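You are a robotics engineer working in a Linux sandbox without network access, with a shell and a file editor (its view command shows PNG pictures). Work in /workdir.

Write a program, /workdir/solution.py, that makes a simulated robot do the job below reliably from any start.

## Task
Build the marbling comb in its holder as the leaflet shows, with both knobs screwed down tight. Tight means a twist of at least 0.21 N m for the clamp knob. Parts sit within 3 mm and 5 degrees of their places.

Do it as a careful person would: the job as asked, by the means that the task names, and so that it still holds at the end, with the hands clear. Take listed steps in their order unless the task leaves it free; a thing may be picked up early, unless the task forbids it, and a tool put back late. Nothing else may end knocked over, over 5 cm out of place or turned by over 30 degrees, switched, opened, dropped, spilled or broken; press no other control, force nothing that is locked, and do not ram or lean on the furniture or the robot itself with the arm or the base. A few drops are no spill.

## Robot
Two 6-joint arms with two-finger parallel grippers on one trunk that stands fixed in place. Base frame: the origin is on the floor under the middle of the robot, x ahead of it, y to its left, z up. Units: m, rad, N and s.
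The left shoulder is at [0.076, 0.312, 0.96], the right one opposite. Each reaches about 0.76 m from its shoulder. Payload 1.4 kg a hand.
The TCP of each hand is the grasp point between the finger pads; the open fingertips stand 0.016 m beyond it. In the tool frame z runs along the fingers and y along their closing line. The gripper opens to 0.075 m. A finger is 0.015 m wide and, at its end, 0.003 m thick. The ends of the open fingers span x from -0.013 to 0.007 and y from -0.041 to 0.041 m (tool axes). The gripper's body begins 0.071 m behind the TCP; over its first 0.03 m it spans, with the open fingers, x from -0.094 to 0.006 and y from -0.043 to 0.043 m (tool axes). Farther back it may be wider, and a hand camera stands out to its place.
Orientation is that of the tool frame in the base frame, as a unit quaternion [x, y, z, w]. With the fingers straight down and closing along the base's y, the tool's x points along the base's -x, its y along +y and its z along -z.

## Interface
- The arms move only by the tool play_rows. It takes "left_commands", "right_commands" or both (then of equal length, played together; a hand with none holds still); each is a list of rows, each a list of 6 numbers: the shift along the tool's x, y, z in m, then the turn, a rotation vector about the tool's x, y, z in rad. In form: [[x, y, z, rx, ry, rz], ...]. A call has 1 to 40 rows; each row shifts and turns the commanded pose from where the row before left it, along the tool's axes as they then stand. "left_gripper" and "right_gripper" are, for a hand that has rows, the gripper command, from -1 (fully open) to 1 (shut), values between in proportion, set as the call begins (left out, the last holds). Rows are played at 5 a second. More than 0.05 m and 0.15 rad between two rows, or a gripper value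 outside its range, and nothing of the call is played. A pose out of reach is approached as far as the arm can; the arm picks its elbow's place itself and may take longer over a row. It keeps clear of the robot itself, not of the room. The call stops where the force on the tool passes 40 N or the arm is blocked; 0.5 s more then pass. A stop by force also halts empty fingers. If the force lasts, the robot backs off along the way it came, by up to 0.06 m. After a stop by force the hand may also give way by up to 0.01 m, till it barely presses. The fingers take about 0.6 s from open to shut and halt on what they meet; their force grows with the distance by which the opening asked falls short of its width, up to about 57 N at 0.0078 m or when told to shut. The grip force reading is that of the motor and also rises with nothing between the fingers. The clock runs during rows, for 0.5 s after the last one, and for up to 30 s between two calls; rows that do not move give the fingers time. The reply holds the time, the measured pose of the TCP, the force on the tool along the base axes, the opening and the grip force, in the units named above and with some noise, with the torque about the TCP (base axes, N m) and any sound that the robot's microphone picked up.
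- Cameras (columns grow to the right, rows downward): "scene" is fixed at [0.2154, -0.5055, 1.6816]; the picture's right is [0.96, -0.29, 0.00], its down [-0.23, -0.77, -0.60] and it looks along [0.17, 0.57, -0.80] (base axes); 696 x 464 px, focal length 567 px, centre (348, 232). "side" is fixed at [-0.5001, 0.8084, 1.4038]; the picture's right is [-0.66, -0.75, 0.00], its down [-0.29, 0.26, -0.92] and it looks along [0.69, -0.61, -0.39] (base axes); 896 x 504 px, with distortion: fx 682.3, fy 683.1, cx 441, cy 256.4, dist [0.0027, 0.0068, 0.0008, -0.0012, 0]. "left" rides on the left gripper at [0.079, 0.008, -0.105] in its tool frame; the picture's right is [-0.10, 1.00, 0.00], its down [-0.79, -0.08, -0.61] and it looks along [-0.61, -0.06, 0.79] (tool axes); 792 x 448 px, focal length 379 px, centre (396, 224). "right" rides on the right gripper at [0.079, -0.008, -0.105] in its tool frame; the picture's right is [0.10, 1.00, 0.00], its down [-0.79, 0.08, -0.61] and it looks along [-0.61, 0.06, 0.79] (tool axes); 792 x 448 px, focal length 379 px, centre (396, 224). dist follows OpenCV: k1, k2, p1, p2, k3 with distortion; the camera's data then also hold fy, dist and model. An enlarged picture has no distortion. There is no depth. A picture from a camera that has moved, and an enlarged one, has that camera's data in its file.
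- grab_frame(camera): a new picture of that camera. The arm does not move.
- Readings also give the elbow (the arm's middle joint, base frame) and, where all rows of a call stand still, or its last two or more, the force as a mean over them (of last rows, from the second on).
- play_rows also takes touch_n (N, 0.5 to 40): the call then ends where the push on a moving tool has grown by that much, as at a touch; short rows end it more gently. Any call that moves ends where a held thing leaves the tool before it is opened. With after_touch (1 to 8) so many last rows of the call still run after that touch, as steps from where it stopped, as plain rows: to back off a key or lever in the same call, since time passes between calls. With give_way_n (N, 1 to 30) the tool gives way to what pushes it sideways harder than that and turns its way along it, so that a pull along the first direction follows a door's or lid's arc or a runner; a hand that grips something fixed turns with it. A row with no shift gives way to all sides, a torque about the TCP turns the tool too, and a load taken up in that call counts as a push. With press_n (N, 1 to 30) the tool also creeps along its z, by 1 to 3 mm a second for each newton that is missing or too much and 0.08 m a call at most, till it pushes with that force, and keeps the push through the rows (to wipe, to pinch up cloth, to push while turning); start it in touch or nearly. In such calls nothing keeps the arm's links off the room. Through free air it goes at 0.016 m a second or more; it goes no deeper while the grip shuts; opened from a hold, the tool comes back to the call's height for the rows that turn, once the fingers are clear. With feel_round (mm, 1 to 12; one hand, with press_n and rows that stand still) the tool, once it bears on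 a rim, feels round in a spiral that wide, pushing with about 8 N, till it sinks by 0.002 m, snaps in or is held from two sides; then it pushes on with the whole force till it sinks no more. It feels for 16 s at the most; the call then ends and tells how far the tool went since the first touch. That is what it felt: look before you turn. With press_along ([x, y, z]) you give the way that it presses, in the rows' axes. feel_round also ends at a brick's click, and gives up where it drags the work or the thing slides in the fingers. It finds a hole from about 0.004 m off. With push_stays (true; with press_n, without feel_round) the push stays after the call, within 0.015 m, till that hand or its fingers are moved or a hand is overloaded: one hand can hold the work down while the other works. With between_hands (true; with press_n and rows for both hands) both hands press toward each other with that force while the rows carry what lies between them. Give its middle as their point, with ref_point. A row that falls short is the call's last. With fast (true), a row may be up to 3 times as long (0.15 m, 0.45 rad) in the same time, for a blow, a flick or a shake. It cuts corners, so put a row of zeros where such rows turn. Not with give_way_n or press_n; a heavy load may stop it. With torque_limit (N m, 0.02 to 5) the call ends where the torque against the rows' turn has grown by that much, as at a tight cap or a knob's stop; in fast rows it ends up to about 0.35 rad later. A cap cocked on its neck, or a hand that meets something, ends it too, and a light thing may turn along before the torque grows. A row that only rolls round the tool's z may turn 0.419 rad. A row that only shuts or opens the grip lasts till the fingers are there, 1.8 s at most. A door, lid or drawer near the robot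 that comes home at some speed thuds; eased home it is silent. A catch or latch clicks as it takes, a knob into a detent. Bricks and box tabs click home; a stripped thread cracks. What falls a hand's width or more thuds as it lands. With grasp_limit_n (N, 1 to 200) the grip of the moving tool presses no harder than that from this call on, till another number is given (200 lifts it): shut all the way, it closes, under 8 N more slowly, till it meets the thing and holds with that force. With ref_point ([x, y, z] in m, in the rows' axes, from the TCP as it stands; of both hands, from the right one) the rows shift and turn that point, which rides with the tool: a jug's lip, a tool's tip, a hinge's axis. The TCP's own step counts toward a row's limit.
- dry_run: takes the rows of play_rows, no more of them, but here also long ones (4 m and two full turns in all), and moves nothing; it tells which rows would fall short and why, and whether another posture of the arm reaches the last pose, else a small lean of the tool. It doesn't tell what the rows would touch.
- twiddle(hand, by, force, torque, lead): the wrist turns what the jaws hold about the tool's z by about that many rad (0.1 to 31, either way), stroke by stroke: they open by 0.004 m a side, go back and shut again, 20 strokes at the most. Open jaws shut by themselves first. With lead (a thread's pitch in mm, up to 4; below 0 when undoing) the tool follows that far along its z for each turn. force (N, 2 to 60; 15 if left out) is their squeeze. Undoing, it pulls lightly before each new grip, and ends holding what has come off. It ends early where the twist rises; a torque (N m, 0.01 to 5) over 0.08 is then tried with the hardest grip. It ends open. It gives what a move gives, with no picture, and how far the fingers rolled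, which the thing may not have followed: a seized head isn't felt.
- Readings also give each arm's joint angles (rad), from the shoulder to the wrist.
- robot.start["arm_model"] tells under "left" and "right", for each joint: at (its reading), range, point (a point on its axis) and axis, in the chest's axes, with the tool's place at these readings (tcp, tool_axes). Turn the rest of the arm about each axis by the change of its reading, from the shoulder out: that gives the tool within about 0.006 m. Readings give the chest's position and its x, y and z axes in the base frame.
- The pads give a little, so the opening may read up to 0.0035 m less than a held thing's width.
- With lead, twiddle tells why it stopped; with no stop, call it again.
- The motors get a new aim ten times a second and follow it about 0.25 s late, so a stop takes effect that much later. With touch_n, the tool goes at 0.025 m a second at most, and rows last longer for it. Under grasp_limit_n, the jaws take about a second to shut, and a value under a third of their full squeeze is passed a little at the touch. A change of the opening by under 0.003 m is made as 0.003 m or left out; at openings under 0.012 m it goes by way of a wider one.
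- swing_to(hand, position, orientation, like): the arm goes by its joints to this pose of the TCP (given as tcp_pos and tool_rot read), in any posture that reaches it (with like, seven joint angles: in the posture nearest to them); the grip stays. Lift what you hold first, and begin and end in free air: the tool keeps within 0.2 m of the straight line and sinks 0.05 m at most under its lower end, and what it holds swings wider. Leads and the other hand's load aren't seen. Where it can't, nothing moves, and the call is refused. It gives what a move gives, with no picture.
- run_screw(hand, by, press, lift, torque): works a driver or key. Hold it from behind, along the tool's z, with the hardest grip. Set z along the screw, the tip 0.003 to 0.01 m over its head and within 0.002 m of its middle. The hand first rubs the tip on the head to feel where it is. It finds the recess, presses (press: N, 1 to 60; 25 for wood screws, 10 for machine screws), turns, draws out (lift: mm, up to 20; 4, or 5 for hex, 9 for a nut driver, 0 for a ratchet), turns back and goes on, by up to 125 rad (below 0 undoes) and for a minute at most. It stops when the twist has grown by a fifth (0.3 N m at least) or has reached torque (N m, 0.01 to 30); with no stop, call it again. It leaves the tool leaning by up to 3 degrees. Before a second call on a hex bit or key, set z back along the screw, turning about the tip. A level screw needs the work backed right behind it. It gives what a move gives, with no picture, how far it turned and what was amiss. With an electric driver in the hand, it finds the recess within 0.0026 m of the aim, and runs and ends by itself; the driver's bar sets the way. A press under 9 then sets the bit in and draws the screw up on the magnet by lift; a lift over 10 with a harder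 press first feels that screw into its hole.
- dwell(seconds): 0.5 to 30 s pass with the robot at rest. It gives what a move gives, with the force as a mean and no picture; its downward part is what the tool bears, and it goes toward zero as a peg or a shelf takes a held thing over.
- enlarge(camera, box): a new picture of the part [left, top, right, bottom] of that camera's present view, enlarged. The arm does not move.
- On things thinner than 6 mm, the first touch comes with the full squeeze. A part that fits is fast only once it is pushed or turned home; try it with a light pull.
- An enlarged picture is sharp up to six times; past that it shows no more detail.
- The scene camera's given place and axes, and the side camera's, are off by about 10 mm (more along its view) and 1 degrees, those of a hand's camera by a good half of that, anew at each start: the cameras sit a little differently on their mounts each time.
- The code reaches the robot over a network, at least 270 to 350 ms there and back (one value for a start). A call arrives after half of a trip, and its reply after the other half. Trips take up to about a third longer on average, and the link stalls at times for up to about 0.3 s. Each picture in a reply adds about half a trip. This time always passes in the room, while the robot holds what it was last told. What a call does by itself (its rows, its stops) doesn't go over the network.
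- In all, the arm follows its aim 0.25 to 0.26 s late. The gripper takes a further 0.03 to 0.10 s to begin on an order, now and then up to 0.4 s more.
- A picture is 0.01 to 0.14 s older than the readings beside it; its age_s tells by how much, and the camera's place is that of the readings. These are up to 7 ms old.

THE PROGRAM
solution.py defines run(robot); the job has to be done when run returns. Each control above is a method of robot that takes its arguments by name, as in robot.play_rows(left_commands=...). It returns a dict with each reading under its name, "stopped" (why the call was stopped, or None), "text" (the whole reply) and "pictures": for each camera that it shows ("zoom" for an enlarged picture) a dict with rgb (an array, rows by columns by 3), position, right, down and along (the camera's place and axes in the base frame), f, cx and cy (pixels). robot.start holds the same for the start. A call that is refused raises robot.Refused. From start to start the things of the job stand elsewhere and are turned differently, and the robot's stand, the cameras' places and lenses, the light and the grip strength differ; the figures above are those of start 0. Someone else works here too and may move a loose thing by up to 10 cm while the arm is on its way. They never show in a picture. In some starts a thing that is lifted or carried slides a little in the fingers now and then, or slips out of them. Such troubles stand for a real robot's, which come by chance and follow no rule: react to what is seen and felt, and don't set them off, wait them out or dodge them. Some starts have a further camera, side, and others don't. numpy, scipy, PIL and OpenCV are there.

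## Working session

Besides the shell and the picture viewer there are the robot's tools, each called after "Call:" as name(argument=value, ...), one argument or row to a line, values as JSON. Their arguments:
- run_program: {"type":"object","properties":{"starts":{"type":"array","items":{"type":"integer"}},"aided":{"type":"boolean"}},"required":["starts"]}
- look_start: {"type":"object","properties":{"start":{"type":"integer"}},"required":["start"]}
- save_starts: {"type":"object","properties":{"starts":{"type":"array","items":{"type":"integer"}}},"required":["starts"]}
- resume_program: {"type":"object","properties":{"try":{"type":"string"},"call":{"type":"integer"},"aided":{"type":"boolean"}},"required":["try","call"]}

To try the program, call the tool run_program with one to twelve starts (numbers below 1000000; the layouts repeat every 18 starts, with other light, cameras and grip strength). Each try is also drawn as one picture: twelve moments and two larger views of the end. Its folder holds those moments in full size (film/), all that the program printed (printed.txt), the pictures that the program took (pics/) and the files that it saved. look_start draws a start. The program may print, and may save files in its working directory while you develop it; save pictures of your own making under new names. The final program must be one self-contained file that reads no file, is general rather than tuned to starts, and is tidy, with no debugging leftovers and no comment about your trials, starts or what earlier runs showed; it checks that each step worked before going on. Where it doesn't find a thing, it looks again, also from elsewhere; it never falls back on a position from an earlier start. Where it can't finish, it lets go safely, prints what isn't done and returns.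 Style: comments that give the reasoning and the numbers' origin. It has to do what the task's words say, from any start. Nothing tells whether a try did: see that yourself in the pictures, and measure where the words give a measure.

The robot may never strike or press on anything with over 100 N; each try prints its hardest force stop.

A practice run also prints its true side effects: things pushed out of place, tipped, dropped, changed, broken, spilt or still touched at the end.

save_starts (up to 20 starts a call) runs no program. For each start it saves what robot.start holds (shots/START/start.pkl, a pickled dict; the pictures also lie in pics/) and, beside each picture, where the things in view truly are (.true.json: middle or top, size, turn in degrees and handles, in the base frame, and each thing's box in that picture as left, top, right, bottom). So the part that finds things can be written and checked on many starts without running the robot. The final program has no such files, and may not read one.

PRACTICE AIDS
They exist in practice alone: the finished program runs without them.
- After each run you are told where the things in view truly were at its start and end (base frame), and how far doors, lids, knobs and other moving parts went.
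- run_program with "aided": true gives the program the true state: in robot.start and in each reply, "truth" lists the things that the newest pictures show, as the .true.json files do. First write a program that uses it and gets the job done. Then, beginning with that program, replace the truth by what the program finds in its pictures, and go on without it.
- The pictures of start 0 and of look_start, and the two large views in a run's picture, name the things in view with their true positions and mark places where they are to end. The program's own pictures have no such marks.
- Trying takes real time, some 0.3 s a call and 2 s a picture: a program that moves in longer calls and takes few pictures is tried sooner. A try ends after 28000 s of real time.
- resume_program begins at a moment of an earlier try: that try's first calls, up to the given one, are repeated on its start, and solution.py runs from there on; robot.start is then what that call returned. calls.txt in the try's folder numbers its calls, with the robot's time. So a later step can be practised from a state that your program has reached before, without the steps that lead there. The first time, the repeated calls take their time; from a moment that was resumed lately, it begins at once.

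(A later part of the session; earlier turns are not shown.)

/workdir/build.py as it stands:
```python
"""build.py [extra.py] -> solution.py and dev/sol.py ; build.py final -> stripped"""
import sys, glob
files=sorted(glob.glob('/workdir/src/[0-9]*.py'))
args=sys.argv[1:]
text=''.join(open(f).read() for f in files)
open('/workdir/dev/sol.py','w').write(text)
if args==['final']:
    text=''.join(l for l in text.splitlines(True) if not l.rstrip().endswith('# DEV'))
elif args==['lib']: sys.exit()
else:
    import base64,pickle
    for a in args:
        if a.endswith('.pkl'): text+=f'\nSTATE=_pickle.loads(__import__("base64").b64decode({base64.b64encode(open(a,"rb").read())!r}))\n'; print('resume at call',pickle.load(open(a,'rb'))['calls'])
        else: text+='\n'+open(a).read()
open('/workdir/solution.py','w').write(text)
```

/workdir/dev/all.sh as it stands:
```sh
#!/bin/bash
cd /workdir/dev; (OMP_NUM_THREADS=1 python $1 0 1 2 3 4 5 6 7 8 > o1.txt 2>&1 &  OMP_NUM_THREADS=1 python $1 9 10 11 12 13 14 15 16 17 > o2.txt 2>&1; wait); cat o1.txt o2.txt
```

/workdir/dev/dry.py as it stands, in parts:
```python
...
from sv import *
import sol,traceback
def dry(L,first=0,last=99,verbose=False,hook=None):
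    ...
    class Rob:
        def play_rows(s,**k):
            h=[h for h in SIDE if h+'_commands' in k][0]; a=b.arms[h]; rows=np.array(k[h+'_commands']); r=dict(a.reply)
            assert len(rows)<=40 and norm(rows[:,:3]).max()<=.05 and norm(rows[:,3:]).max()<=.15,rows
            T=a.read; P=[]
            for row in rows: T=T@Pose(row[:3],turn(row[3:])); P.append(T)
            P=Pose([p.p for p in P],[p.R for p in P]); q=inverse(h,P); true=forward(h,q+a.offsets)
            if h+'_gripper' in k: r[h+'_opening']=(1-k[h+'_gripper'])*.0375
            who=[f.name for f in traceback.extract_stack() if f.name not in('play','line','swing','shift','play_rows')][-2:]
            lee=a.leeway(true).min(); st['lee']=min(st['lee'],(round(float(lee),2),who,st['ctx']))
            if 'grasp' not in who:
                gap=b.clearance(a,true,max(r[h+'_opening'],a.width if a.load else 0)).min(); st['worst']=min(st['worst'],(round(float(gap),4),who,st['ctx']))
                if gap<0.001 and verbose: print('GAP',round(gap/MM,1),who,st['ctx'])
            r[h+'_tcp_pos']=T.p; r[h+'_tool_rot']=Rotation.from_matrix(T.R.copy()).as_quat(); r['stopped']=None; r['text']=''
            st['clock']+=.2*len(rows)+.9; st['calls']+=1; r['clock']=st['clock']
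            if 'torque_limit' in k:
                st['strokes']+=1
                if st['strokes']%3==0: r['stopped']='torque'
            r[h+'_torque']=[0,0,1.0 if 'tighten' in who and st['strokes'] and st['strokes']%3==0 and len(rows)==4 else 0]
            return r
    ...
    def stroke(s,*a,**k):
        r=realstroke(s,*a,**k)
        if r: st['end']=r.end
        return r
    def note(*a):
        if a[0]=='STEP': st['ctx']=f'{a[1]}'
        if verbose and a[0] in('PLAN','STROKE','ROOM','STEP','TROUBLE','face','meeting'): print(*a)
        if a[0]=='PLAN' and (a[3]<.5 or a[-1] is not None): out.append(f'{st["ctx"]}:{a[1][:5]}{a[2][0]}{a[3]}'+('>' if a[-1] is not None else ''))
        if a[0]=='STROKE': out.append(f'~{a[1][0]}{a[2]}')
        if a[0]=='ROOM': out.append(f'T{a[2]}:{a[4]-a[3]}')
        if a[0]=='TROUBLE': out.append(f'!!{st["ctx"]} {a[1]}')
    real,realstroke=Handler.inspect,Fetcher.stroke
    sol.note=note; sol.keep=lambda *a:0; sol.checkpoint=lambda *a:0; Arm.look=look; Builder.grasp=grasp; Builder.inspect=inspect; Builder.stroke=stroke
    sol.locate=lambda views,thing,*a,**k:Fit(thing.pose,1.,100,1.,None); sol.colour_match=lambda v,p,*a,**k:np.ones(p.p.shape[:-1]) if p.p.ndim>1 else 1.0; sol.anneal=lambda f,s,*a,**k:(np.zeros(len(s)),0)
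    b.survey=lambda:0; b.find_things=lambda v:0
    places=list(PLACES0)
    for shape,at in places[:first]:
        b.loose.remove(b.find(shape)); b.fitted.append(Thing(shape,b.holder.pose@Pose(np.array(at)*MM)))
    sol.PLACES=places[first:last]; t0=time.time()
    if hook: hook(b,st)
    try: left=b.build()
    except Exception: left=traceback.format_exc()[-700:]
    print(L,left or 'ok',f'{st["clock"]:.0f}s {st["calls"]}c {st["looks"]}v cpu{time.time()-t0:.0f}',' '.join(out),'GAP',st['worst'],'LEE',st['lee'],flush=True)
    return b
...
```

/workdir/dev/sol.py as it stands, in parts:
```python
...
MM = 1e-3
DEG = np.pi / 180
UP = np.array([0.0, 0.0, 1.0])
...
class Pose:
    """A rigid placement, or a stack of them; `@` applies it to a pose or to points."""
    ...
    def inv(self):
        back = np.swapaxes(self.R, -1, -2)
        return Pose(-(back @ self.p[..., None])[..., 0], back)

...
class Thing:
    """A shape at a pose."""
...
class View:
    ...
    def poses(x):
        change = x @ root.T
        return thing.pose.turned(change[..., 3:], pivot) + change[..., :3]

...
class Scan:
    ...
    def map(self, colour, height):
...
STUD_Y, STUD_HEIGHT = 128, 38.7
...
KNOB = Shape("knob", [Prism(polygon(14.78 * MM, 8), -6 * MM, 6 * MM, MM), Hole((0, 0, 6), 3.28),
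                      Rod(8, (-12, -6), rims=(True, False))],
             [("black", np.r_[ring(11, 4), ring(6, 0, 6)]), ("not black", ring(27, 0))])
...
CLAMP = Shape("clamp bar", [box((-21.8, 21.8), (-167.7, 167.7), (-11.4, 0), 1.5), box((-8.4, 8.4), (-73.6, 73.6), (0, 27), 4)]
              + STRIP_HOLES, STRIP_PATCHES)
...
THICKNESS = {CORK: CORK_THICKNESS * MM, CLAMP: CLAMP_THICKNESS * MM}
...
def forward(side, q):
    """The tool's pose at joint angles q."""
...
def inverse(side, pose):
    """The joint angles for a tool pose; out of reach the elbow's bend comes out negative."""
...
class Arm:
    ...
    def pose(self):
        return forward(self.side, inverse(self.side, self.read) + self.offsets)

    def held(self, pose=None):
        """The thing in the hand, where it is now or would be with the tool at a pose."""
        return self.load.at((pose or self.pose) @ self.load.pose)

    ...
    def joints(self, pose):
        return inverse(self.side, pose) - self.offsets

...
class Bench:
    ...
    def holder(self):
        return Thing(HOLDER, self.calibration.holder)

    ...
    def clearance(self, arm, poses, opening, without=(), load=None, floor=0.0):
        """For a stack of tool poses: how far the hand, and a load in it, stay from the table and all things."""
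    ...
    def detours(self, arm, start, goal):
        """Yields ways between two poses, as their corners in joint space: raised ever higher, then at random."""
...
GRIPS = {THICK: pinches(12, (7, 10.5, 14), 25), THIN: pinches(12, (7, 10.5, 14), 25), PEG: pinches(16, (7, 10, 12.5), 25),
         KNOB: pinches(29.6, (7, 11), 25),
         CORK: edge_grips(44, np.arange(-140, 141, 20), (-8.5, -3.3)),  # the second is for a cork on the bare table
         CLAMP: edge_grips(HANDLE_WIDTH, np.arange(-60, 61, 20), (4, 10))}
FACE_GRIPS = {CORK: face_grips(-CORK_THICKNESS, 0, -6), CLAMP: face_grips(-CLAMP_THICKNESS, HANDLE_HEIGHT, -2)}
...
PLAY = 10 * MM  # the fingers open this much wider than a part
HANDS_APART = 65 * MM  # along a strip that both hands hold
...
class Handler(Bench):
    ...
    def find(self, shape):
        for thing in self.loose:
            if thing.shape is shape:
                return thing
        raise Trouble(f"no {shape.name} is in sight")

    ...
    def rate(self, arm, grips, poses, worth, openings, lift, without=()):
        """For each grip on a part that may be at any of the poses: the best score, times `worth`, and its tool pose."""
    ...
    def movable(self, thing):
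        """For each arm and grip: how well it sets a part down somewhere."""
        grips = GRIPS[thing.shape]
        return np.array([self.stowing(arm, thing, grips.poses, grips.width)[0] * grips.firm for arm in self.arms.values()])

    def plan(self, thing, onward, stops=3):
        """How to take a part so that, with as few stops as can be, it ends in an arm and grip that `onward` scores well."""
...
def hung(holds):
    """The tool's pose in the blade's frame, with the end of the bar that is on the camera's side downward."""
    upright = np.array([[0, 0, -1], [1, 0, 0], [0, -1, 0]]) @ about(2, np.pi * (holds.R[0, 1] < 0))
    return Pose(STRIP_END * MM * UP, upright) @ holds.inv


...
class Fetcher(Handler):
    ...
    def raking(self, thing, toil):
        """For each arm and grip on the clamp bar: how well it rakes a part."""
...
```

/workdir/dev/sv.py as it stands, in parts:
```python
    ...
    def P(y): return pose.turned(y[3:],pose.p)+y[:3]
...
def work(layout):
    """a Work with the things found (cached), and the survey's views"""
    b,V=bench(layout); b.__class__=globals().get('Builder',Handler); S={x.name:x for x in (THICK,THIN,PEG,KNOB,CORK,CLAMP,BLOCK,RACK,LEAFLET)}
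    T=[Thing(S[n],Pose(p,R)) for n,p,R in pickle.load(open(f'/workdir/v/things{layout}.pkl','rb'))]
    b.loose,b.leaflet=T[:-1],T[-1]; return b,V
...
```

```bash
cd /workdir; python build.py lib; cd dev; sed -i 's/np.ones(p.p.shape\[:-1\]);/np.ones(p.p.shape[:-1]) if p.p.ndim>1 else 1.0;/' dry.py; time F=13 T=99 VV=1 timeout 550 python dry.py 16
```

```text
STEP 0 guide peg 0.0 0.0
PLAN guide peg right 0.41 [-10.8253  -0.      -6.25  ] [  0. -60.   0.] [ 0.4495 -0.2001  0.7556]
PLAN guide peg right 0.81 [-10.2394  -0.       7.1697] [  -0. -125.   -0.] None
STEP 1 guide peg 0.0 48.7
PLAN guide peg left 0.65 [-9.5756 -0.      8.0348] [  -0. -130.   -0.] None
STEP 2 cork strip 80.8 52.800000000000004
PLAN clamp bar left 0.31 [  0.     -60.2976  19.5885] [-122. -122.   11.] None
STROKE left 0.062 [100. -50.  13.] [-19. 111.   0.] -62 0.035
STROKE left 0.065 [83. 34. 10.] [ -8. 103.   0.] -69 0.035
STROKE left 0.042 [ 45. 108.  12.] [44. 64.  0.] 35 0.09
STROKE left 0.039 [ 75. 170.  13.] [44. 86.  0.] 44 0.035
STROKE left 0.106 [158. 265.  10.] [-91.  43.   0.] -26 0.035
PLAN knob left 0.66 [-7.0707 -0.      8.4265] [  -0. -140.   -0.] None
PLAN knob left 0.65 [-7.0707 -0.      8.4265] [  -0. -140.   -0.] None
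PLAN cork strip right 0.77 [ -0.     -42.4538   7.7502] [ 110. -110.  -30.] None
face [-6. 30. -2.] -10 1.0 0.88
meeting [ 0.3899 -0.141   0.9183] 0 0.28
GAP -1.3 ['fetch_strip', 'hand_over'] 2
STEP 3 clamp bar 325.0 330.1
PLAN clamp bar right 0.37 [  0.     -39.7024  19.5885] [ 122. -122.  -11.] None
face [-2. 30.  8.] 0 1.0 0.43
meeting [ 0.3927 -0.1016  0.9049] -2 0.25
GAP -4.5 ['fetch_strip', 'hand_over'] 3
GAP -1.7 ['fetch_strip', 'hand_over'] 3
GAP -3.0 ['persist', 'lay'] 3
GAP -2.0 ['persist', 'lay'] 3
STEP 4 knob 384.5000000000001 389.60000000000014
PLAN knob left 0.85 [-0.4798 -0.     10.9895] [  -0. -178.   -0.] [0.3932 0.2152 0.7612]
PLAN knob right 1.0 [-4.9497 -0.      4.9497] [  -0. -135.   -0.] None
ROOM right 45 -28 65
GAP -0.7 ['screw_on', 'tighten'] 4
GAP -0.7 ['screw_on', 'tighten'] 4
GAP -0.7 ['screw_on', 'tighten'] 4
GAP -1.1 ['screw_on', 'tighten'] 4
GAP -0.9 ['screw_on', 'tighten'] 4
GAP -0.9 ['screw_on', 'tighten'] 4
STEP 5 knob 416.60000000000014 480.90000000000026
PLAN knob left 1.0 [-4.9497 -0.      4.9497] [  -0. -135.   -0.] None
ROOM left 45 -62 31
GAP -0.7 ['screw_on', 'tighten'] 5
GAP -0.7 ['screw_on', 'tighten'] 5
GAP -0.7 ['screw_on', 'tighten'] 5
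GAP -1.4 ['screw_on', 'tighten'] 5
GAP -0.7 ['screw_on', 'tighten'] 5
GAP -0.7 ['screw_on', 'tighten'] 5
GAP -0.7 ['screw_on', 'tighten'] 5
GAP -1.4 ['screw_on', 'tighten'] 5
GAP -0.7 ['screw_on', 'tighten'] 5
GAP -0.7 ['screw_on', 'tighten'] 5
GAP -0.7 ['screw_on', 'tighten'] 5
GAP -1.4 ['screw_on', 'tighten'] 5
GAP -1.3 ['screw_on', 'tighten'] 5
GAP -1.3 ['screw_on', 'tighten'] 5
16 ok 611s 237c 52v cpu66 0:guider0.41> 2:clampl0.31 ~l0.062 ~l0.065 ~l0.042 ~l0.039 ~l0.106 3:clampr0.37 4:knobl0.85> T45:93 T45:93 GAP (-0.0045, ['fetch_strip', 'hand_over'], '3') LEE (0.07, ['tighten', 'rise'], '4')
real	1m6.661s
user	1m6.248s
sys	0m0.492s
```

```bash
cd /workdir; F=13 dev/all.sh dry.py > /tmp/dry_all.txt 2>&1; cat /tmp/dry_all.txt
```

```text
0 ok 1220s 358c 56v cpu39 1:clampl0.15 ~l0.024 1:guidel0.61> 3:clampr0.33 T45:137 T50:136 !!5 a knob does not come tight T50:136 GAP (-0.0044, ['fetch_strip', 'hand_over'], '2') LEE (-0.01, ['empty_hands', 'rise'], '5')
1 ok 390s 160c 38v cpu30 1:guidel0.71> ~l0.096 3:clampl0.37 !!3 there is no clear way for the right hand T55:93 T45:96 GAP (-0.0023, ['screw_on', 'tighten'], '4') LEE (0.03, ['descend', 'go'], '2')
2 ok 464s 174c 46v cpu38 ~r0.083 0:guider0.38> 1:guider0.55> 3:clampr0.37 T45:139 T45:96 GAP (-0.003, ['persist', 'lay'], '3') LEE (0.11, ['persist', 'lay'], '3')
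3 ok 549s 216c 49v cpu31 0:guider0.67> 1:guidel0.62> ~l0.097 3:clampl0.37 T50:93 T45:96 GAP (-0.0044, ['fetch_strip', 'hand_over'], '3') LEE (0.05, ['hand_over', 'go'], '2')
4 ['knob'] 4238s 1324c 109v cpu31 3:clampr0.36 T45:139 T45:99 !!5 a knob does not come tight T45:99 !!5 a knob does not come tight T45:99 !!5 a knob does not come tight T45:99 !!5 a knob does not come tight T45:99 !!5 a knob does not come tight T45:99 !!5 a knob does not come tight GAP (-0.0044, ['fetch_strip', 'hand_over'], '3') LEE (0.13, ['insert', 'go'], '1')
5 ok 383s 147c 42v cpu22 0:guider0.65> 1:guidel0.64> 3:clampr0.36 T50:139 T50:137 GAP (-0.0044, ['fetch_strip', 'hand_over'], '2') LEE (0.01, ['tighten', 'rise'], '5')
6 ok 1204s 405c 59v cpu62 0:clampr0.46 ~r0.099 !!0 the right camera has no view of its work 1:guider0.45> 2:clampr0.21 ~r0.014 ~r0.043 ~r0.015 ~r0.019 ~r0.005 3:clampr0.37 T45:93 T45:93 !!5 a knob does not come tight T45:93 GAP (-0.0049, ['fetch_strip', 'hand_over'], '2') LEE (-0.0, ['hand_over', 'go'], '2')
7 ok 416s 156c 43v cpu16 3:clampl0.36 T55:136 T45:137 GAP (-0.0046, ['fetch_strip', 'hand_over'], '2') LEE (0.07, ['tighten', 'rise'], '4')
8 ok 575s 217c 50v cpu57 0:clampl0.44> 0:clampr0.45 ~r0.092 ~r0.094 0:guider0.65> 1:guidel0.66> 3:clampl0.37 T45:96 T45:137 GAP (-0.0082, ['hand_over', 'go'], '2') LEE (0.08, ['hand_over', 'go'], '2')
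9 ['cork strip', 'clamp bar', 'knob', 'knob'] 380s 134c 76v cpu48 ~l0.1 1:guidel0.31> !!2 a clamp bar is out of reach !!2 a clamp bar is out of reach !!2 a clamp bar is out of reach !!2 a clamp bar is out of reach !!2 a clamp bar is out of reach !!2 a clamp bar is out of reach GAP (0.0036, ['descend', 'settle'], '1') LEE (0.03, ['empty_hands', 'rise'], '2')
10 ok 494s 203c 41v cpu28 0:guider0.65> 1:guidel0.67> ~r0.1 3:clampr0.37 !!3 there is no clear way for the left hand T55:93 T75:93 GAP (-0.0024, ['screw_on', 'tighten'], '5') LEE (0.08, ['descend', 'go'], '2')
11 ok 717s 263c 53v cpu75 0:guider0.6> ~r0.09 ~r0.077 ~r0.068 3:clampr0.36 T45:136 T45:96 GAP (-0.0044, ['fetch_strip', 'hand_over'], '3') LEE (0.06, ['inspect', 'go'], '2')
12 ok 413s 175c 38v cpu18 1:guidel0.66> 3:clampr0.37 !!3 there is no clear way for the left hand T55:93 5:knobl0.68> T80:93 GAP (-0.0024, ['screw_on', 'tighten'], '5') LEE (0.05, ['empty_hands', 'rise'], '3')
13 ok 2145s 701c 71v cpu59 1:guidel0.44> 2:clampr0.31 ~r0.073 ~r0.043 ~r0.046 3:clampr0.37 !!3 there is no clear way for the left hand T45:96 T60:93 !!5 a knob does not come tight T60:93 !!5 a knob does not come tight T60:93 GAP (-0.0024, ['screw_on', 'tighten'], '5') LEE (0.09, ['empty_hands', 'rise'], '3')
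14 ok 1069s 389c 91v cpu108 0:clampr0.24 ~r0.053 ~r0.025 ~r0.028 ~r0.011 0:guider0.63> 1:guidel0.42> 2:clampr0.08 ~r0.033 ~r0.009 !!2 the right camera has no view of its work 2:clampr0.14 ~r0.022 !!2 the right camera has no view of its work 2:clampr0.07 ~r0.013 !!2 the right camera has no view of its work 2:knobl0.29 3:clampl0.37 T45:93 T55:93 GAP (-0.0031, ['hand_over', 'go'], '2') LEE (-0.08, ['empty_hands', 'rise'], '2')
15 ok 399s 149c 35v cpu15 3:clampl0.37 !!3 there is no clear way for the right hand T45:93 T50:93 GAP (-0.002, ['screw_on', 'tighten'], '5') LEE (0.11, ['persist', 'lay'], '2')
16 ['cork strip', 'clamp bar', 'knob', 'knob'] 454s 168c 75v cpu85 0:guider0.41> 2:clampl0.31 ~l0.062 !!2 the left camera has no view of its work 2:clampl0.16 ~l0.022 !!2 the left camera has no view of its work !!2 a clamp bar is out of reach !!2 a clamp bar is out of reach 2:clampr0.04> 2:clampr0.05 !!2 a knob is out of reach !!2 a clamp bar is out of reach GAP (0.0022, ['fetch', 'rake'], '2') LEE (0.12, ['fetch', 'rake'], '2')
17 ok 1170s 400c 59v cpu30 0:guider0.65> 2:clampr0.44 ~r0.096 3:clampr0.37 T45:93 !!4 a knob does not come tight T45:93 T45:93 GAP (-0.0064, ['fetch_strip', 'hand_over'], '2') LEE (0.09, ['empty_hands', 'rise'], '4')
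```

```bash
cd /workdir/dev; python - <<'E'
s=open('dry.py').read()
s=s.replace("if st['strokes']%3==0: r['stopped']='torque'","if st['strokes']%3==0: r['stopped']='torque'; T=P[0]; r[h+'_tcp_pos']=T.p; r[h+'_tool_rot']=Rotation.from_matrix(T.R.copy()).as_quat()")
s=s.replace("if a[0]=='TROUBLE': out.append(f'!!{st[\"ctx\"]} {a[1]}')","if a[0]=='TROUBLE':\n            out.append(f'!!{st[\"ctx\"]} {a[1]} '+'/'.join(f.name for f in traceback.extract_tb(a[1].__traceback__)[1:])); st['b']=b\n            if os.environ.get('STOP'): pickle.dump(dict(arms={h:(x.read,x.aim,x.opening,x.load and (x.load.shape.name,x.load.pose),x.width) for h,x in b.arms.items()},loose=[(t.shape.name,t.pose) for t in b.loose],fitted=[(t.shape.name,t.pose) for t in b.fitted],at_work=[x.side for x in b.at_work]),open(f'/workdir/v/stop{L}.pkl','wb')); raise SystemError")
s=s.replace("import sol,traceback","import sol,traceback,os")
s=s.replace("except Exception: left=traceback.format_exc()[-700:]","except SystemError: left='stopped'\n    except Exception: left=traceback.format_exc()[-700:]")
s+='''
def reload(L):
    b,V=work(L); d=pickle.load(open(f'/workdir/v/stop{L}.pkl','rb')); S={x.name:x for x in vars(sol).values() if isinstance(x,Shape)}; T=lambda t:t and Thing(S[t[0]],t[1])
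    for h,(r,aim,o,l,w) in d['arms'].items(): a=b.arms[h]; a.read,a.aim,a.opening,a.load,a.width=r,aim,o,T(l),w
    b.loose=list(map(T,d['loose'])); b.fitted=list(map(T,d['fitted'])); b.at_work={b.arms[h] for h in d['at_work']}
    return b
'''
open('dry.py','w').write(s)
E
(STOP=1 F=13 OMP_NUM_THREADS=1 python dry.py 1 10 15 9 12 > o1.txt 2>&1 & STOP=1 F=13 OMP_NUM_THREADS=1 python dry.py 6 14 16 13 > o2.txt 2>&1; wait); cat o1.txt o2.txt
```

```text
1 stopped 238s 95c 25v cpu26 1:guidel0.71> ~l0.097 3:clampl0.37 !!3 there is no clear way for the right hand lay/fetch_strip/hand_over/go/route GAP (0.0029, ['persist', 'lay'], '2') LEE (0.16, ['persist', 'lay'], '2')
10 ok 465s 189c 47v cpu25 0:guider0.65> 1:guidel0.67> ~r0.1 3:clampr0.37 T55:93 T75:93 GAP (-0.0029, ['persist', 'lay'], '3') LEE (0.19, ['fetch_strip', 'hand_over'], '3')
15 ok 330s 123c 40v cpu13 3:clampl0.37 T45:93 T50:93 GAP (-0.0044, ['fetch_strip', 'hand_over'], '3') LEE (0.11, ['persist', 'lay'], '2')
9 stopped 172s 66c 17v cpu31 ~l0.099 ~l0.097 1:guidel0.32> !!2 a clamp bar is out of reach bring_knobs_near/fetch/rake/fetch GAP (0.0036, ['descend', 'settle'], '1') LEE (0.13, ['descend', 'go'], '1')
12 ok 409s 170c 44v cpu15 1:guidel0.66> 3:clampr0.37 T55:93 5:knobl0.68> T80:93 GAP (-0.003, ['persist', 'lay'], '3') LEE (0.08, ['hand_over', 'go'], '2')
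6 stopped 35s 13c 2v cpu9 0:clampr0.43 ~r0.102 !!0 the right camera has no view of its work insert/fetch_for/fetch/rake/inspect/inspect/viewpoint GAP (0.003, ['descend', 'settle'], '0') LEE (0.26, ['descend', 'go'], '0')
14 stopped 341s 135c 24v cpu72 0:clampr0.3 ~r0.027 ~r0.029 ~r0.013 ~r0.024 ~r0.024 ~r0.016 0:guider0.63> 1:guidel0.42> 2:clampr0.36 ~r0.065 ~r0.021 !!2 the right camera has no view of its work bring_knobs_near/fetch/rake/inspect/inspect/viewpoint GAP (0.0033, ['descend', 'settle'], '1') LEE (0.03, ['descend', 'go'], '0')
16 stopped 124s 51c 13v cpu32 0:guider0.41> 2:clampl0.29 ~l0.065 !!2 the left camera has no view of its work bring_knobs_near/fetch/rake/inspect/inspect/viewpoint GAP (-0.0033, ['fetch', 'rake'], '2') LEE (0.19, ['fetch', 'rake'], '2')
13 ok 519s 198c 49v cpu43 1:guidel0.44> 2:clampr0.41 ~r0.053 ~r0.039 ~r0.028 ~r0.096 3:clampr0.37 T45:96 T60:93 GAP (-0.0029, ['persist', 'lay'], '3') LEE (0.07, ['rake', 'rise'], '2')
```

```bash
cd /workdir/dev; cat t29.py; cat > t40.py <<'E'
from dry import *
b=reload(1)
for h,a in b.arms.items(): print(h,a.pose.p,a.pose.R[:,2],a.load and a.load.shape.name, a.load and a.load.pose.inv.p/MM, a.opening, inverse(h,a.read), [x.side for x in b.at_work])
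g=b.arms['left']; t=b.arms['right']
print(g.held().pose.p, g.held().pose.yaw/DEG)
b=reload(9)
for t in b.loose: print(t.shape.name,(b.holder.pose.inv@t.pose.p/MM).round(),round(t.pose.yaw/DEG), t.pose.p)
E
python t40.py
```

```text
from sv import *
ims=[]
for L in range(18):
    b,V=work(L); H=b.holder.pose
    k=520; im=np.full((330,600,3),235,np.uint8)
    def px(P): P=np.atleast_2d(P); return np.c_[300-P[:,1]*k, 330-(P[:,0]-0.2)*k].round().astype(np.int32)
    for s in (1,-1):
        for r,c in ((.46,(200,200,255)),(.58,(200,255,200)),(.66,(255,200,200))): cv2.circle(im,tuple(px([.06,.3*s,0])[0].tolist()),int(r*k),c,1)
    col={'thick pin':(220,0,0),'thin pin':(0,0,220),'guide peg':(230,180,0),'knob':(0,0,0),'cork strip':(220,150,80),'clamp bar':(140,90,40),'pin block':(190,160,120),'rack':(60,60,60),'holder':(110,70,40),'leaflet':(255,255,255)}
    T=[b.leaflet,b.holder]+sorted(b.loose,key=lambda t:-len(t.shape.skin))
    for t in T:
        if t.shape is RACK: continue
        for s in (t.shape.solids if t.shape is not LEAFLET else [t.shape]):
            P=s.skin() if t.shape is not LEAFLET else s.skin
            if len(P): cv2.fillConvexPoly(im,cv2.convexHull(px(t.pose@P)),col[t.shape.name])
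    cv2.putText(im,str(L),(5,25),0,.8,(255,0,255),2); cv2.rectangle(im,(0,0),(599,329),(0,0,0),1); ims.append(im)
montage(ims[:9],3,'/workdir/v/a.png'); montage(ims[9:],3,'/workdir/v/b.png')
left [0.3771 0.2072 0.9202] [ 0.  0. -1.] clamp bar [-0.  40.  19.3] 0.017500000000000005 [-0.3907  0.2963  1.4796  1.3799  0.014   1.1638] ['right', 'left']
right [ 0.28 -0.43  0.98] [ 0.2048  0.0361 -0.9781] None None 0.019500000000000003 [-0.5045 -0.0882  1.6367  1.3999  0.1584 -0.6199] ['right', 'left']
[0.3762 0.1672 0.9009] -1.2731328399530863
rack [-165.  -23.  -71.] -2 [0.4701 0.0503 0.7361]
cork strip [-127.  -24.  -56.] -2 [0.508  0.0489 0.7512]
pin block [-123.  277.  -46.] 119 [0.5168 0.3496 0.7611]
pin block [-118. -250.  -46.] 87 [ 0.5134 -0.177   0.7612]
knob [ 107. -281.  -60.] 7 [ 0.7372 -0.2122  0.7468]
knob [ 23. 411. -60.] -2 [0.6651 0.4813 0.7469]
clamp bar [-203.  -23.  -47.] -2 [0.4321 0.0517 0.7601]
```

```bash
cd /workdir/dev; python t29.py
```

```text
(no output)
```

View /workdir/v/b.png

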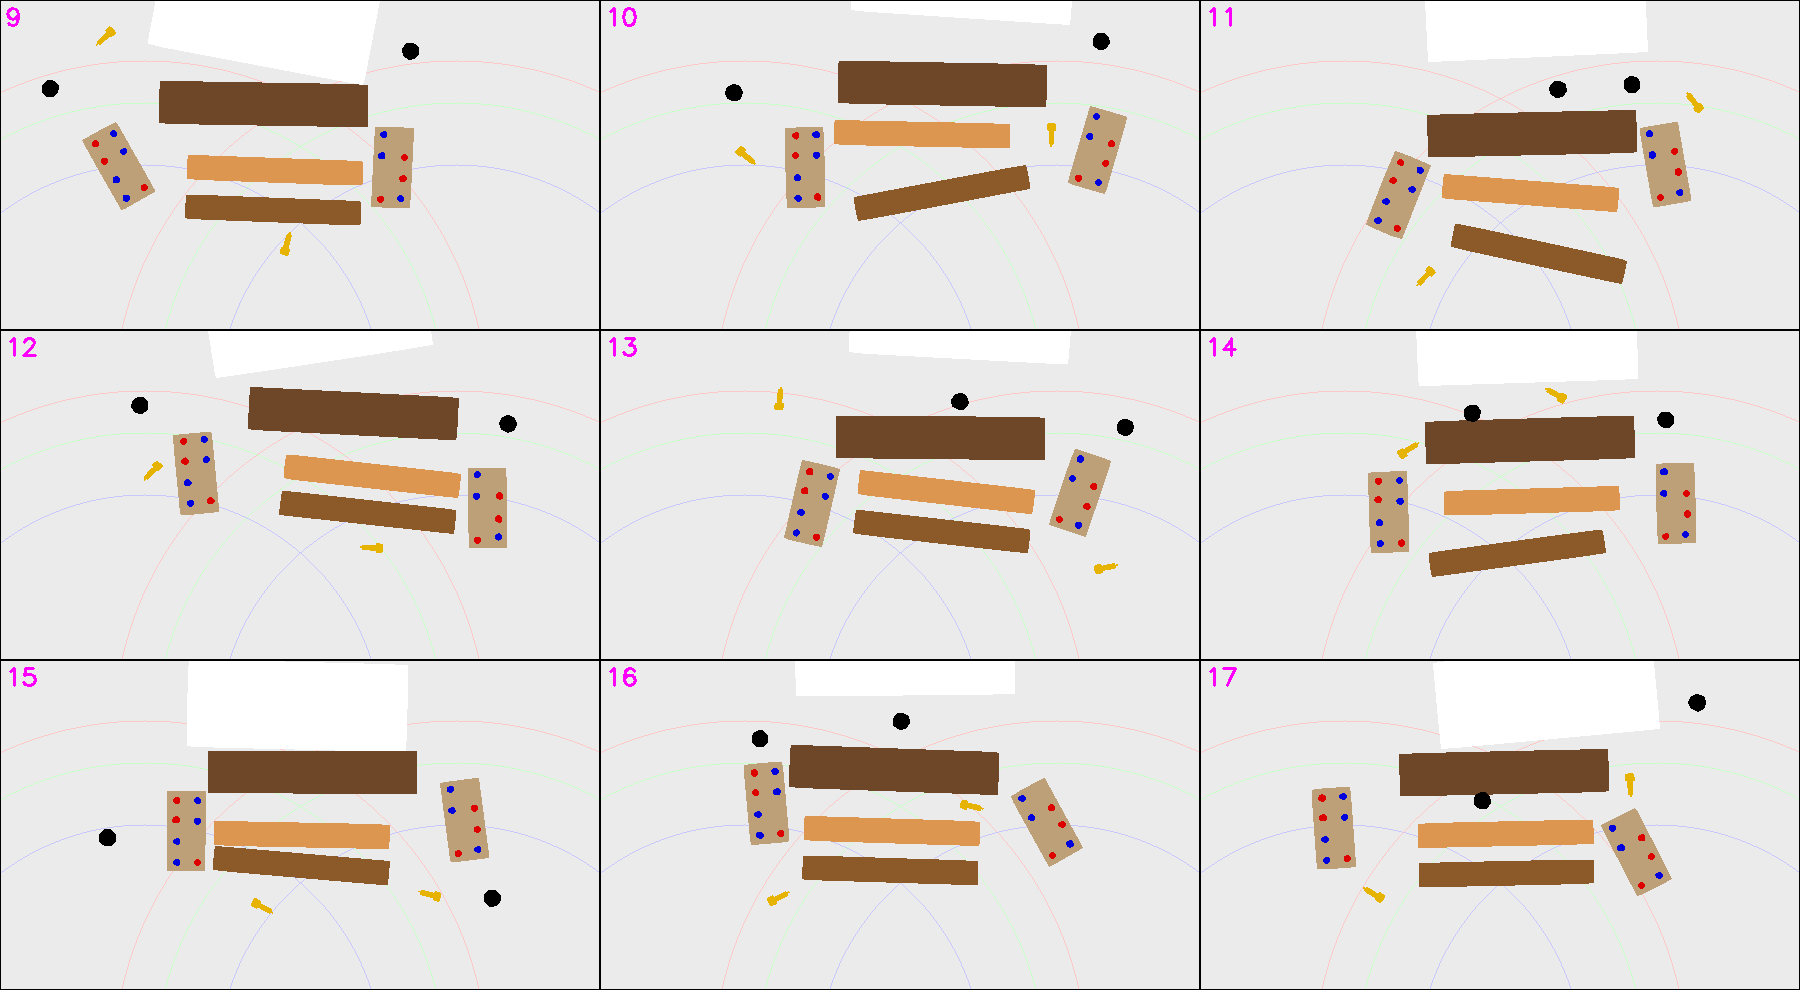

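View /workdir/v/a.png

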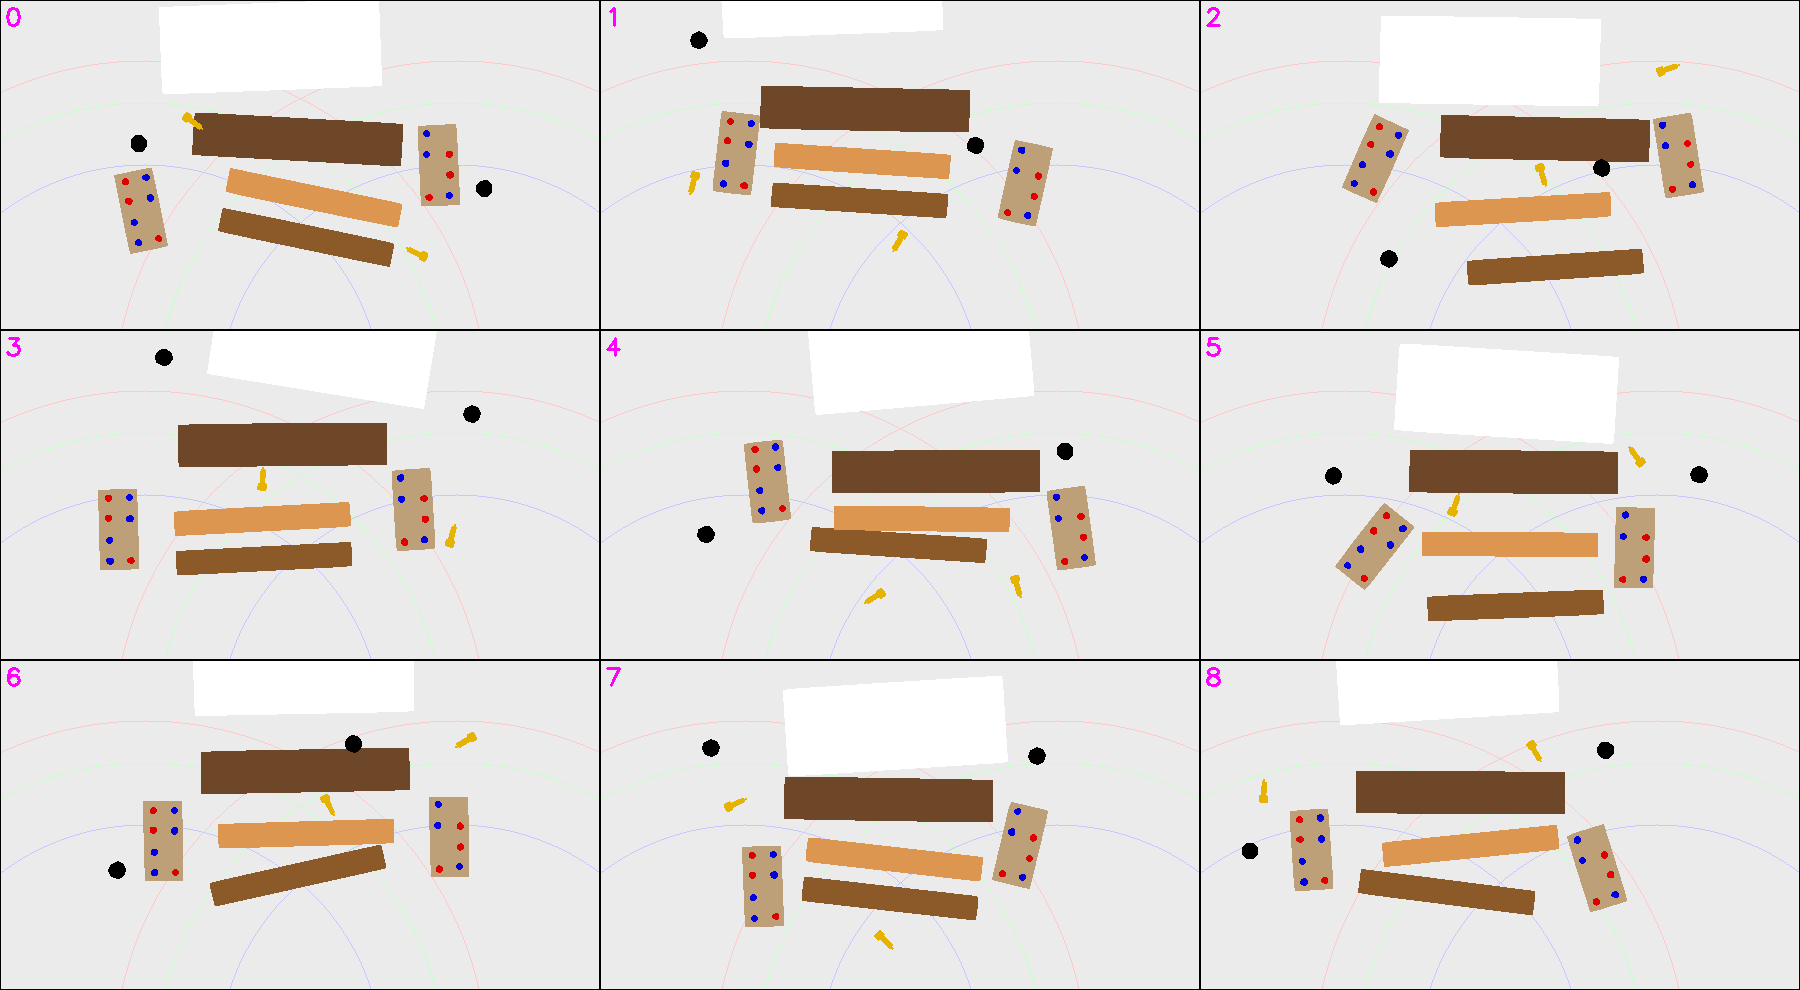

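```bash
cd /workdir/dev; cat > t40.py <<'E'
from dry import *
b=reload(9)
for k in [t for t in b.loose if t.shape is KNOB]:
    toil=b.toil(k); print(k.pose.p,toil(k.pose.p[None]))
    sc=b.raking(k,toil); print(sc.max(1),(sc>0).sum(1))
    g=GRIPS[CLAMP]; mv=b.movable(b.find(CLAMP))*[hung(h).p[2] > 0.22 and h.inv.R[2, 2] < -0.98 for h in g.poses]
    print((mv>0).sum(1),mv.max(1))
    p=b.plan(b.find(CLAMP),sc); print(p)
    print(b.plan(k,b.movable(k)))
    for a in b.arms.values():
        for i in np.flatnonzero(mv[0]+mv[1]): 
            s=b.stroke(a,g.poses[i],k,toil); print(a.side,g.poses[i].inv.p/MM,mv[:,i].round(2),s and s.score)
E
python t40.py
```

```text
[ 0.7372 -0.2122  0.7468] [0.2482]
[0. 0.] [0 0]
[12  0] [0.5971 0.    ]
None
None
left [ -0.     -59.7024  19.5885] [0.58 0.  ] None
left [ -0.     -59.7024  25.5885] [0.38 0.  ] None
left [ -0.  -60.   19.3] [0.58 0.  ] None
left [ -0.  -60.   25.3] [0.38 0.  ] None
left [  0.     -60.2976  19.5885] [0.6 0. ] None
left [  0.     -60.2976  25.5885] [0.39 0.  ] None
left [-0.     59.7024 19.5885] [0.58 0.  ] None
left [-0.     59.7024 25.5885] [0.38 0.  ] None
left [-0.  60.  19.3] [0.58 0.  ] None
left [-0.  60.  25.3] [0.38 0.  ] None
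left [ 0.     60.2976 19.5885] [0.6 0. ] None
left [ 0.     60.2976 25.5885] [0.39 0.  ] None
right [ -0.     -59.7024  19.5885] [0.58 0.  ] 0.10375337048749624
right [ -0.     -59.7024  25.5885] [0.38 0.  ] 0.1045074351218124
right [ -0.  -60.   19.3] [0.58 0.  ] 0.10143860504579194
right [ -0.  -60.   25.3] [0.38 0.  ] 0.10183825067666705
right [  0.     -60.2976  19.5885] [0.6 0. ] 0.10352864211751864
right [  0.     -60.2976  25.5885] [0.39 0.  ] 0.10344439141494643
right [-0.     59.7024 19.5885] [0.58 0.  ] 0.10448569759731144
right [-0.     59.7024 25.5885] [0.38 0.  ] 0.10313254346421198
right [-0.  60.  19.3] [0.58 0.  ] 0.10274619454787526
right [-0.  60.  25.3] [0.38 0.  ] 0.10240857551501278
right [ 0.     60.2976 19.5885] [0.6 0. ] 0.1026067905836022
right [ 0.     60.2976 25.5885] [0.39 0.  ] 0.10300626426225457
[0.6651 0.4813 0.7469] [0.1938]
[0.5971 0.    ] [12  0]
[12  0] [0.5971 0.    ]
Plan(score=np.float64(0.5965593710391333), arm=<sol.Arm object at 0x7fa658958ec0>, grip=<sol.Pose object at 0x7fa6587299d0>, width=np.float64(0.018000000000000002), tool=<sol.Pose object at 0x7fa65872a210>, stop=None)
Plan(score=np.float64(0.8599375283817897), arm=<sol.Arm object at 0x7fa658958ec0>, grip=<sol.Pose object at 0x7fa658729490>, width=np.float64(0.0296), tool=<sol.Pose object at 0x7fa658728b30>, stop=None)
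left [ -0.     -59.7024  19.5885] [0.58 0.  ] 0.10420550130981104
left [ -0.     -59.7024  25.5885] [0.38 0.  ] 0.0984973039558525
left [ -0.  -60.   19.3] [0.58 0.  ] 0.10351472551742921
left [ -0.  -60.   25.3] [0.38 0.  ] 0.09690631965984493
left [  0.     -60.2976  19.5885] [0.6 0. ] 0.09871856447999683
left [  0.     -60.2976  25.5885] [0.39 0.  ] 0.10169136207734593
left [-0.     59.7024 19.5885] [0.58 0.  ] 0.10401211839257885
left [-0.     59.7024 25.5885] [0.38 0.  ] 0.10197391941904077
left [-0.  60.  19.3] [0.58 0.  ] 0.1003510481700571
left [-0.  60.  25.3] [0.38 0.  ] 0.09799588131735064
left [ 0.     60.2976 19.5885] [0.6 0. ] 0.09780104454398222
left [ 0.     60.2976 25.5885] [0.39 0.  ] 0.09807031465510233
right [ -0.     -59.7024  19.5885] [0.58 0.  ] None
right [ -0.     -59.7024  25.5885] [0.38 0.  ] None
right [ -0.  -60.   19.3] [0.58 0.  ] None
right [ -0.  -60.   25.3] [0.38 0.  ] None
right [  0.     -60.2976  19.5885] [0.6 0. ] None
right [  0.     -60.2976  25.5885] [0.39 0.  ] None
right [-0.     59.7024 19.5885] [0.58 0.  ] None
right [-0.     59.7024 25.5885] [0.38 0.  ] None
right [-0.  60.  19.3] [0.58 0.  ] None
right [-0.  60.  25.3] [0.38 0.  ] None
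right [ 0.     60.2976 19.5885] [0.6 0. ] None
right [ 0.     60.2976 25.5885] [0.39 0.  ] None
```

```bash
cd /workdir/dev; cat > t40.py <<'E'
from dry import *
b=reload(1)
g=b.arms['left']; t=b.arms['right']; strip=g.load
faces=FACE_GRIPS[CLAMP]; goal=b.holder.pose@Pose((STUD_HEIGHT*MM+THICKNESS[CLAMP]-7*MM)*UP)
sc=b.rate(t,faces.poses,goal[None],faces.fit[:,None],faces.width+PLAY,0.015)[0]*(g.load.pose.inv.p[1]-faces.poses.inv.p[:,1]>HANDS_APART)
k=sc.argmax(); grip=faces.poses[k]; print(grip.inv.p/MM,grip.inv.R,sc[k])
tool=g.held().pose@grip.inv; back=Pose(-0.05*UP); G=tool@back; print(G.p,t.joints(G),t.joints(t.pose))
for i,corners in enumerate(b.detours(t,t.pose,G)):
    legs=[np.linspace(a,c,int(np.abs(c-a).max()/0.03)+2) for a,c in zip(corners,corners[1:])]
    poses=forward('right',np.vstack(legs)+t.offsets)
    gaps=b.clearance(t,poses,0.068)
    if i in (0,1,2,3,8) or i>25 and i<35:
        j=gaps.argmin(); print(i,(gaps[[0,-1]]/MM).round(),round(gaps.min()/MM),j,len(gaps),poses.p[j],poses.R[j][:,2])
print(i)
E
python t40.py
```

```text
[ -2. -30.   8.] [[ 0.342   0.      0.9397]
 [-0.9397  0.      0.342 ]
 [-0.     -1.      0.    ]] 0.10330143210944415
[0.3262 0.1212 0.9089] [ 1.352   0.8727  1.7425 -1.0748 -0.9909 -1.5143] [-0.5045 -0.0882  1.6367  1.3999  0.1584 -0.6199]
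0 [40.  8.] -16 67 84 [0.4635 0.0393 0.9232] [ 0.9678  0.168  -0.1877]
1 [40.  8.] -16 70 85 [0.4196 0.0764 0.943 ] [ 0.9673  0.2273 -0.1125]
2 [40.  8.] -16 73 91 [0.4662 0.036  0.9287] [ 0.9674  0.1635 -0.1934]
3 [40.  8.] -16 76 92 [0.4246 0.0724 0.9468] [ 0.9678  0.221  -0.1204]
8 [40.  8.] -16 63 86 [0.4234 0.062  1.0059] [ 0.9681  0.2172 -0.1251]
26 [40.  8.] -2 92 107 [0.3605 0.0318 0.9362] [ 0.9709  0.1888 -0.1472]
27 [40.  8.] -3 96 105 [0.3487 0.0985 0.9314] [ 0.9598  0.2726 -0.0666]
28 [40.  8.] 1 90 95 [0.3203 0.1105 0.9175] [ 0.9532  0.2999 -0.0388]
29 [40.  8.] -2 106 112 [0.3304 0.1153 0.919 ] [ 0.9514  0.3048 -0.0439]
30 [40.  8.] 0 102 109 [0.3266 0.1071 0.9175] [ 0.9547  0.2913 -0.0601]
31 [40.  8.] -8 65 88 [0.4132 0.0406 0.9374] [ 0.9709  0.1287 -0.2019]
32 [40.  8.] -1 93 109 [0.348  0.0119 0.929 ] [ 0.9708  0.1857 -0.152 ]
33 [40.  8.] -2 96 102 [0.3336 0.1065 0.9188] [ 0.9536  0.2969 -0.0508]
34 [40.  8.] -2 120 125 [0.3304 0.1139 0.9185] [ 0.9508  0.3078 -0.0365]
156
```

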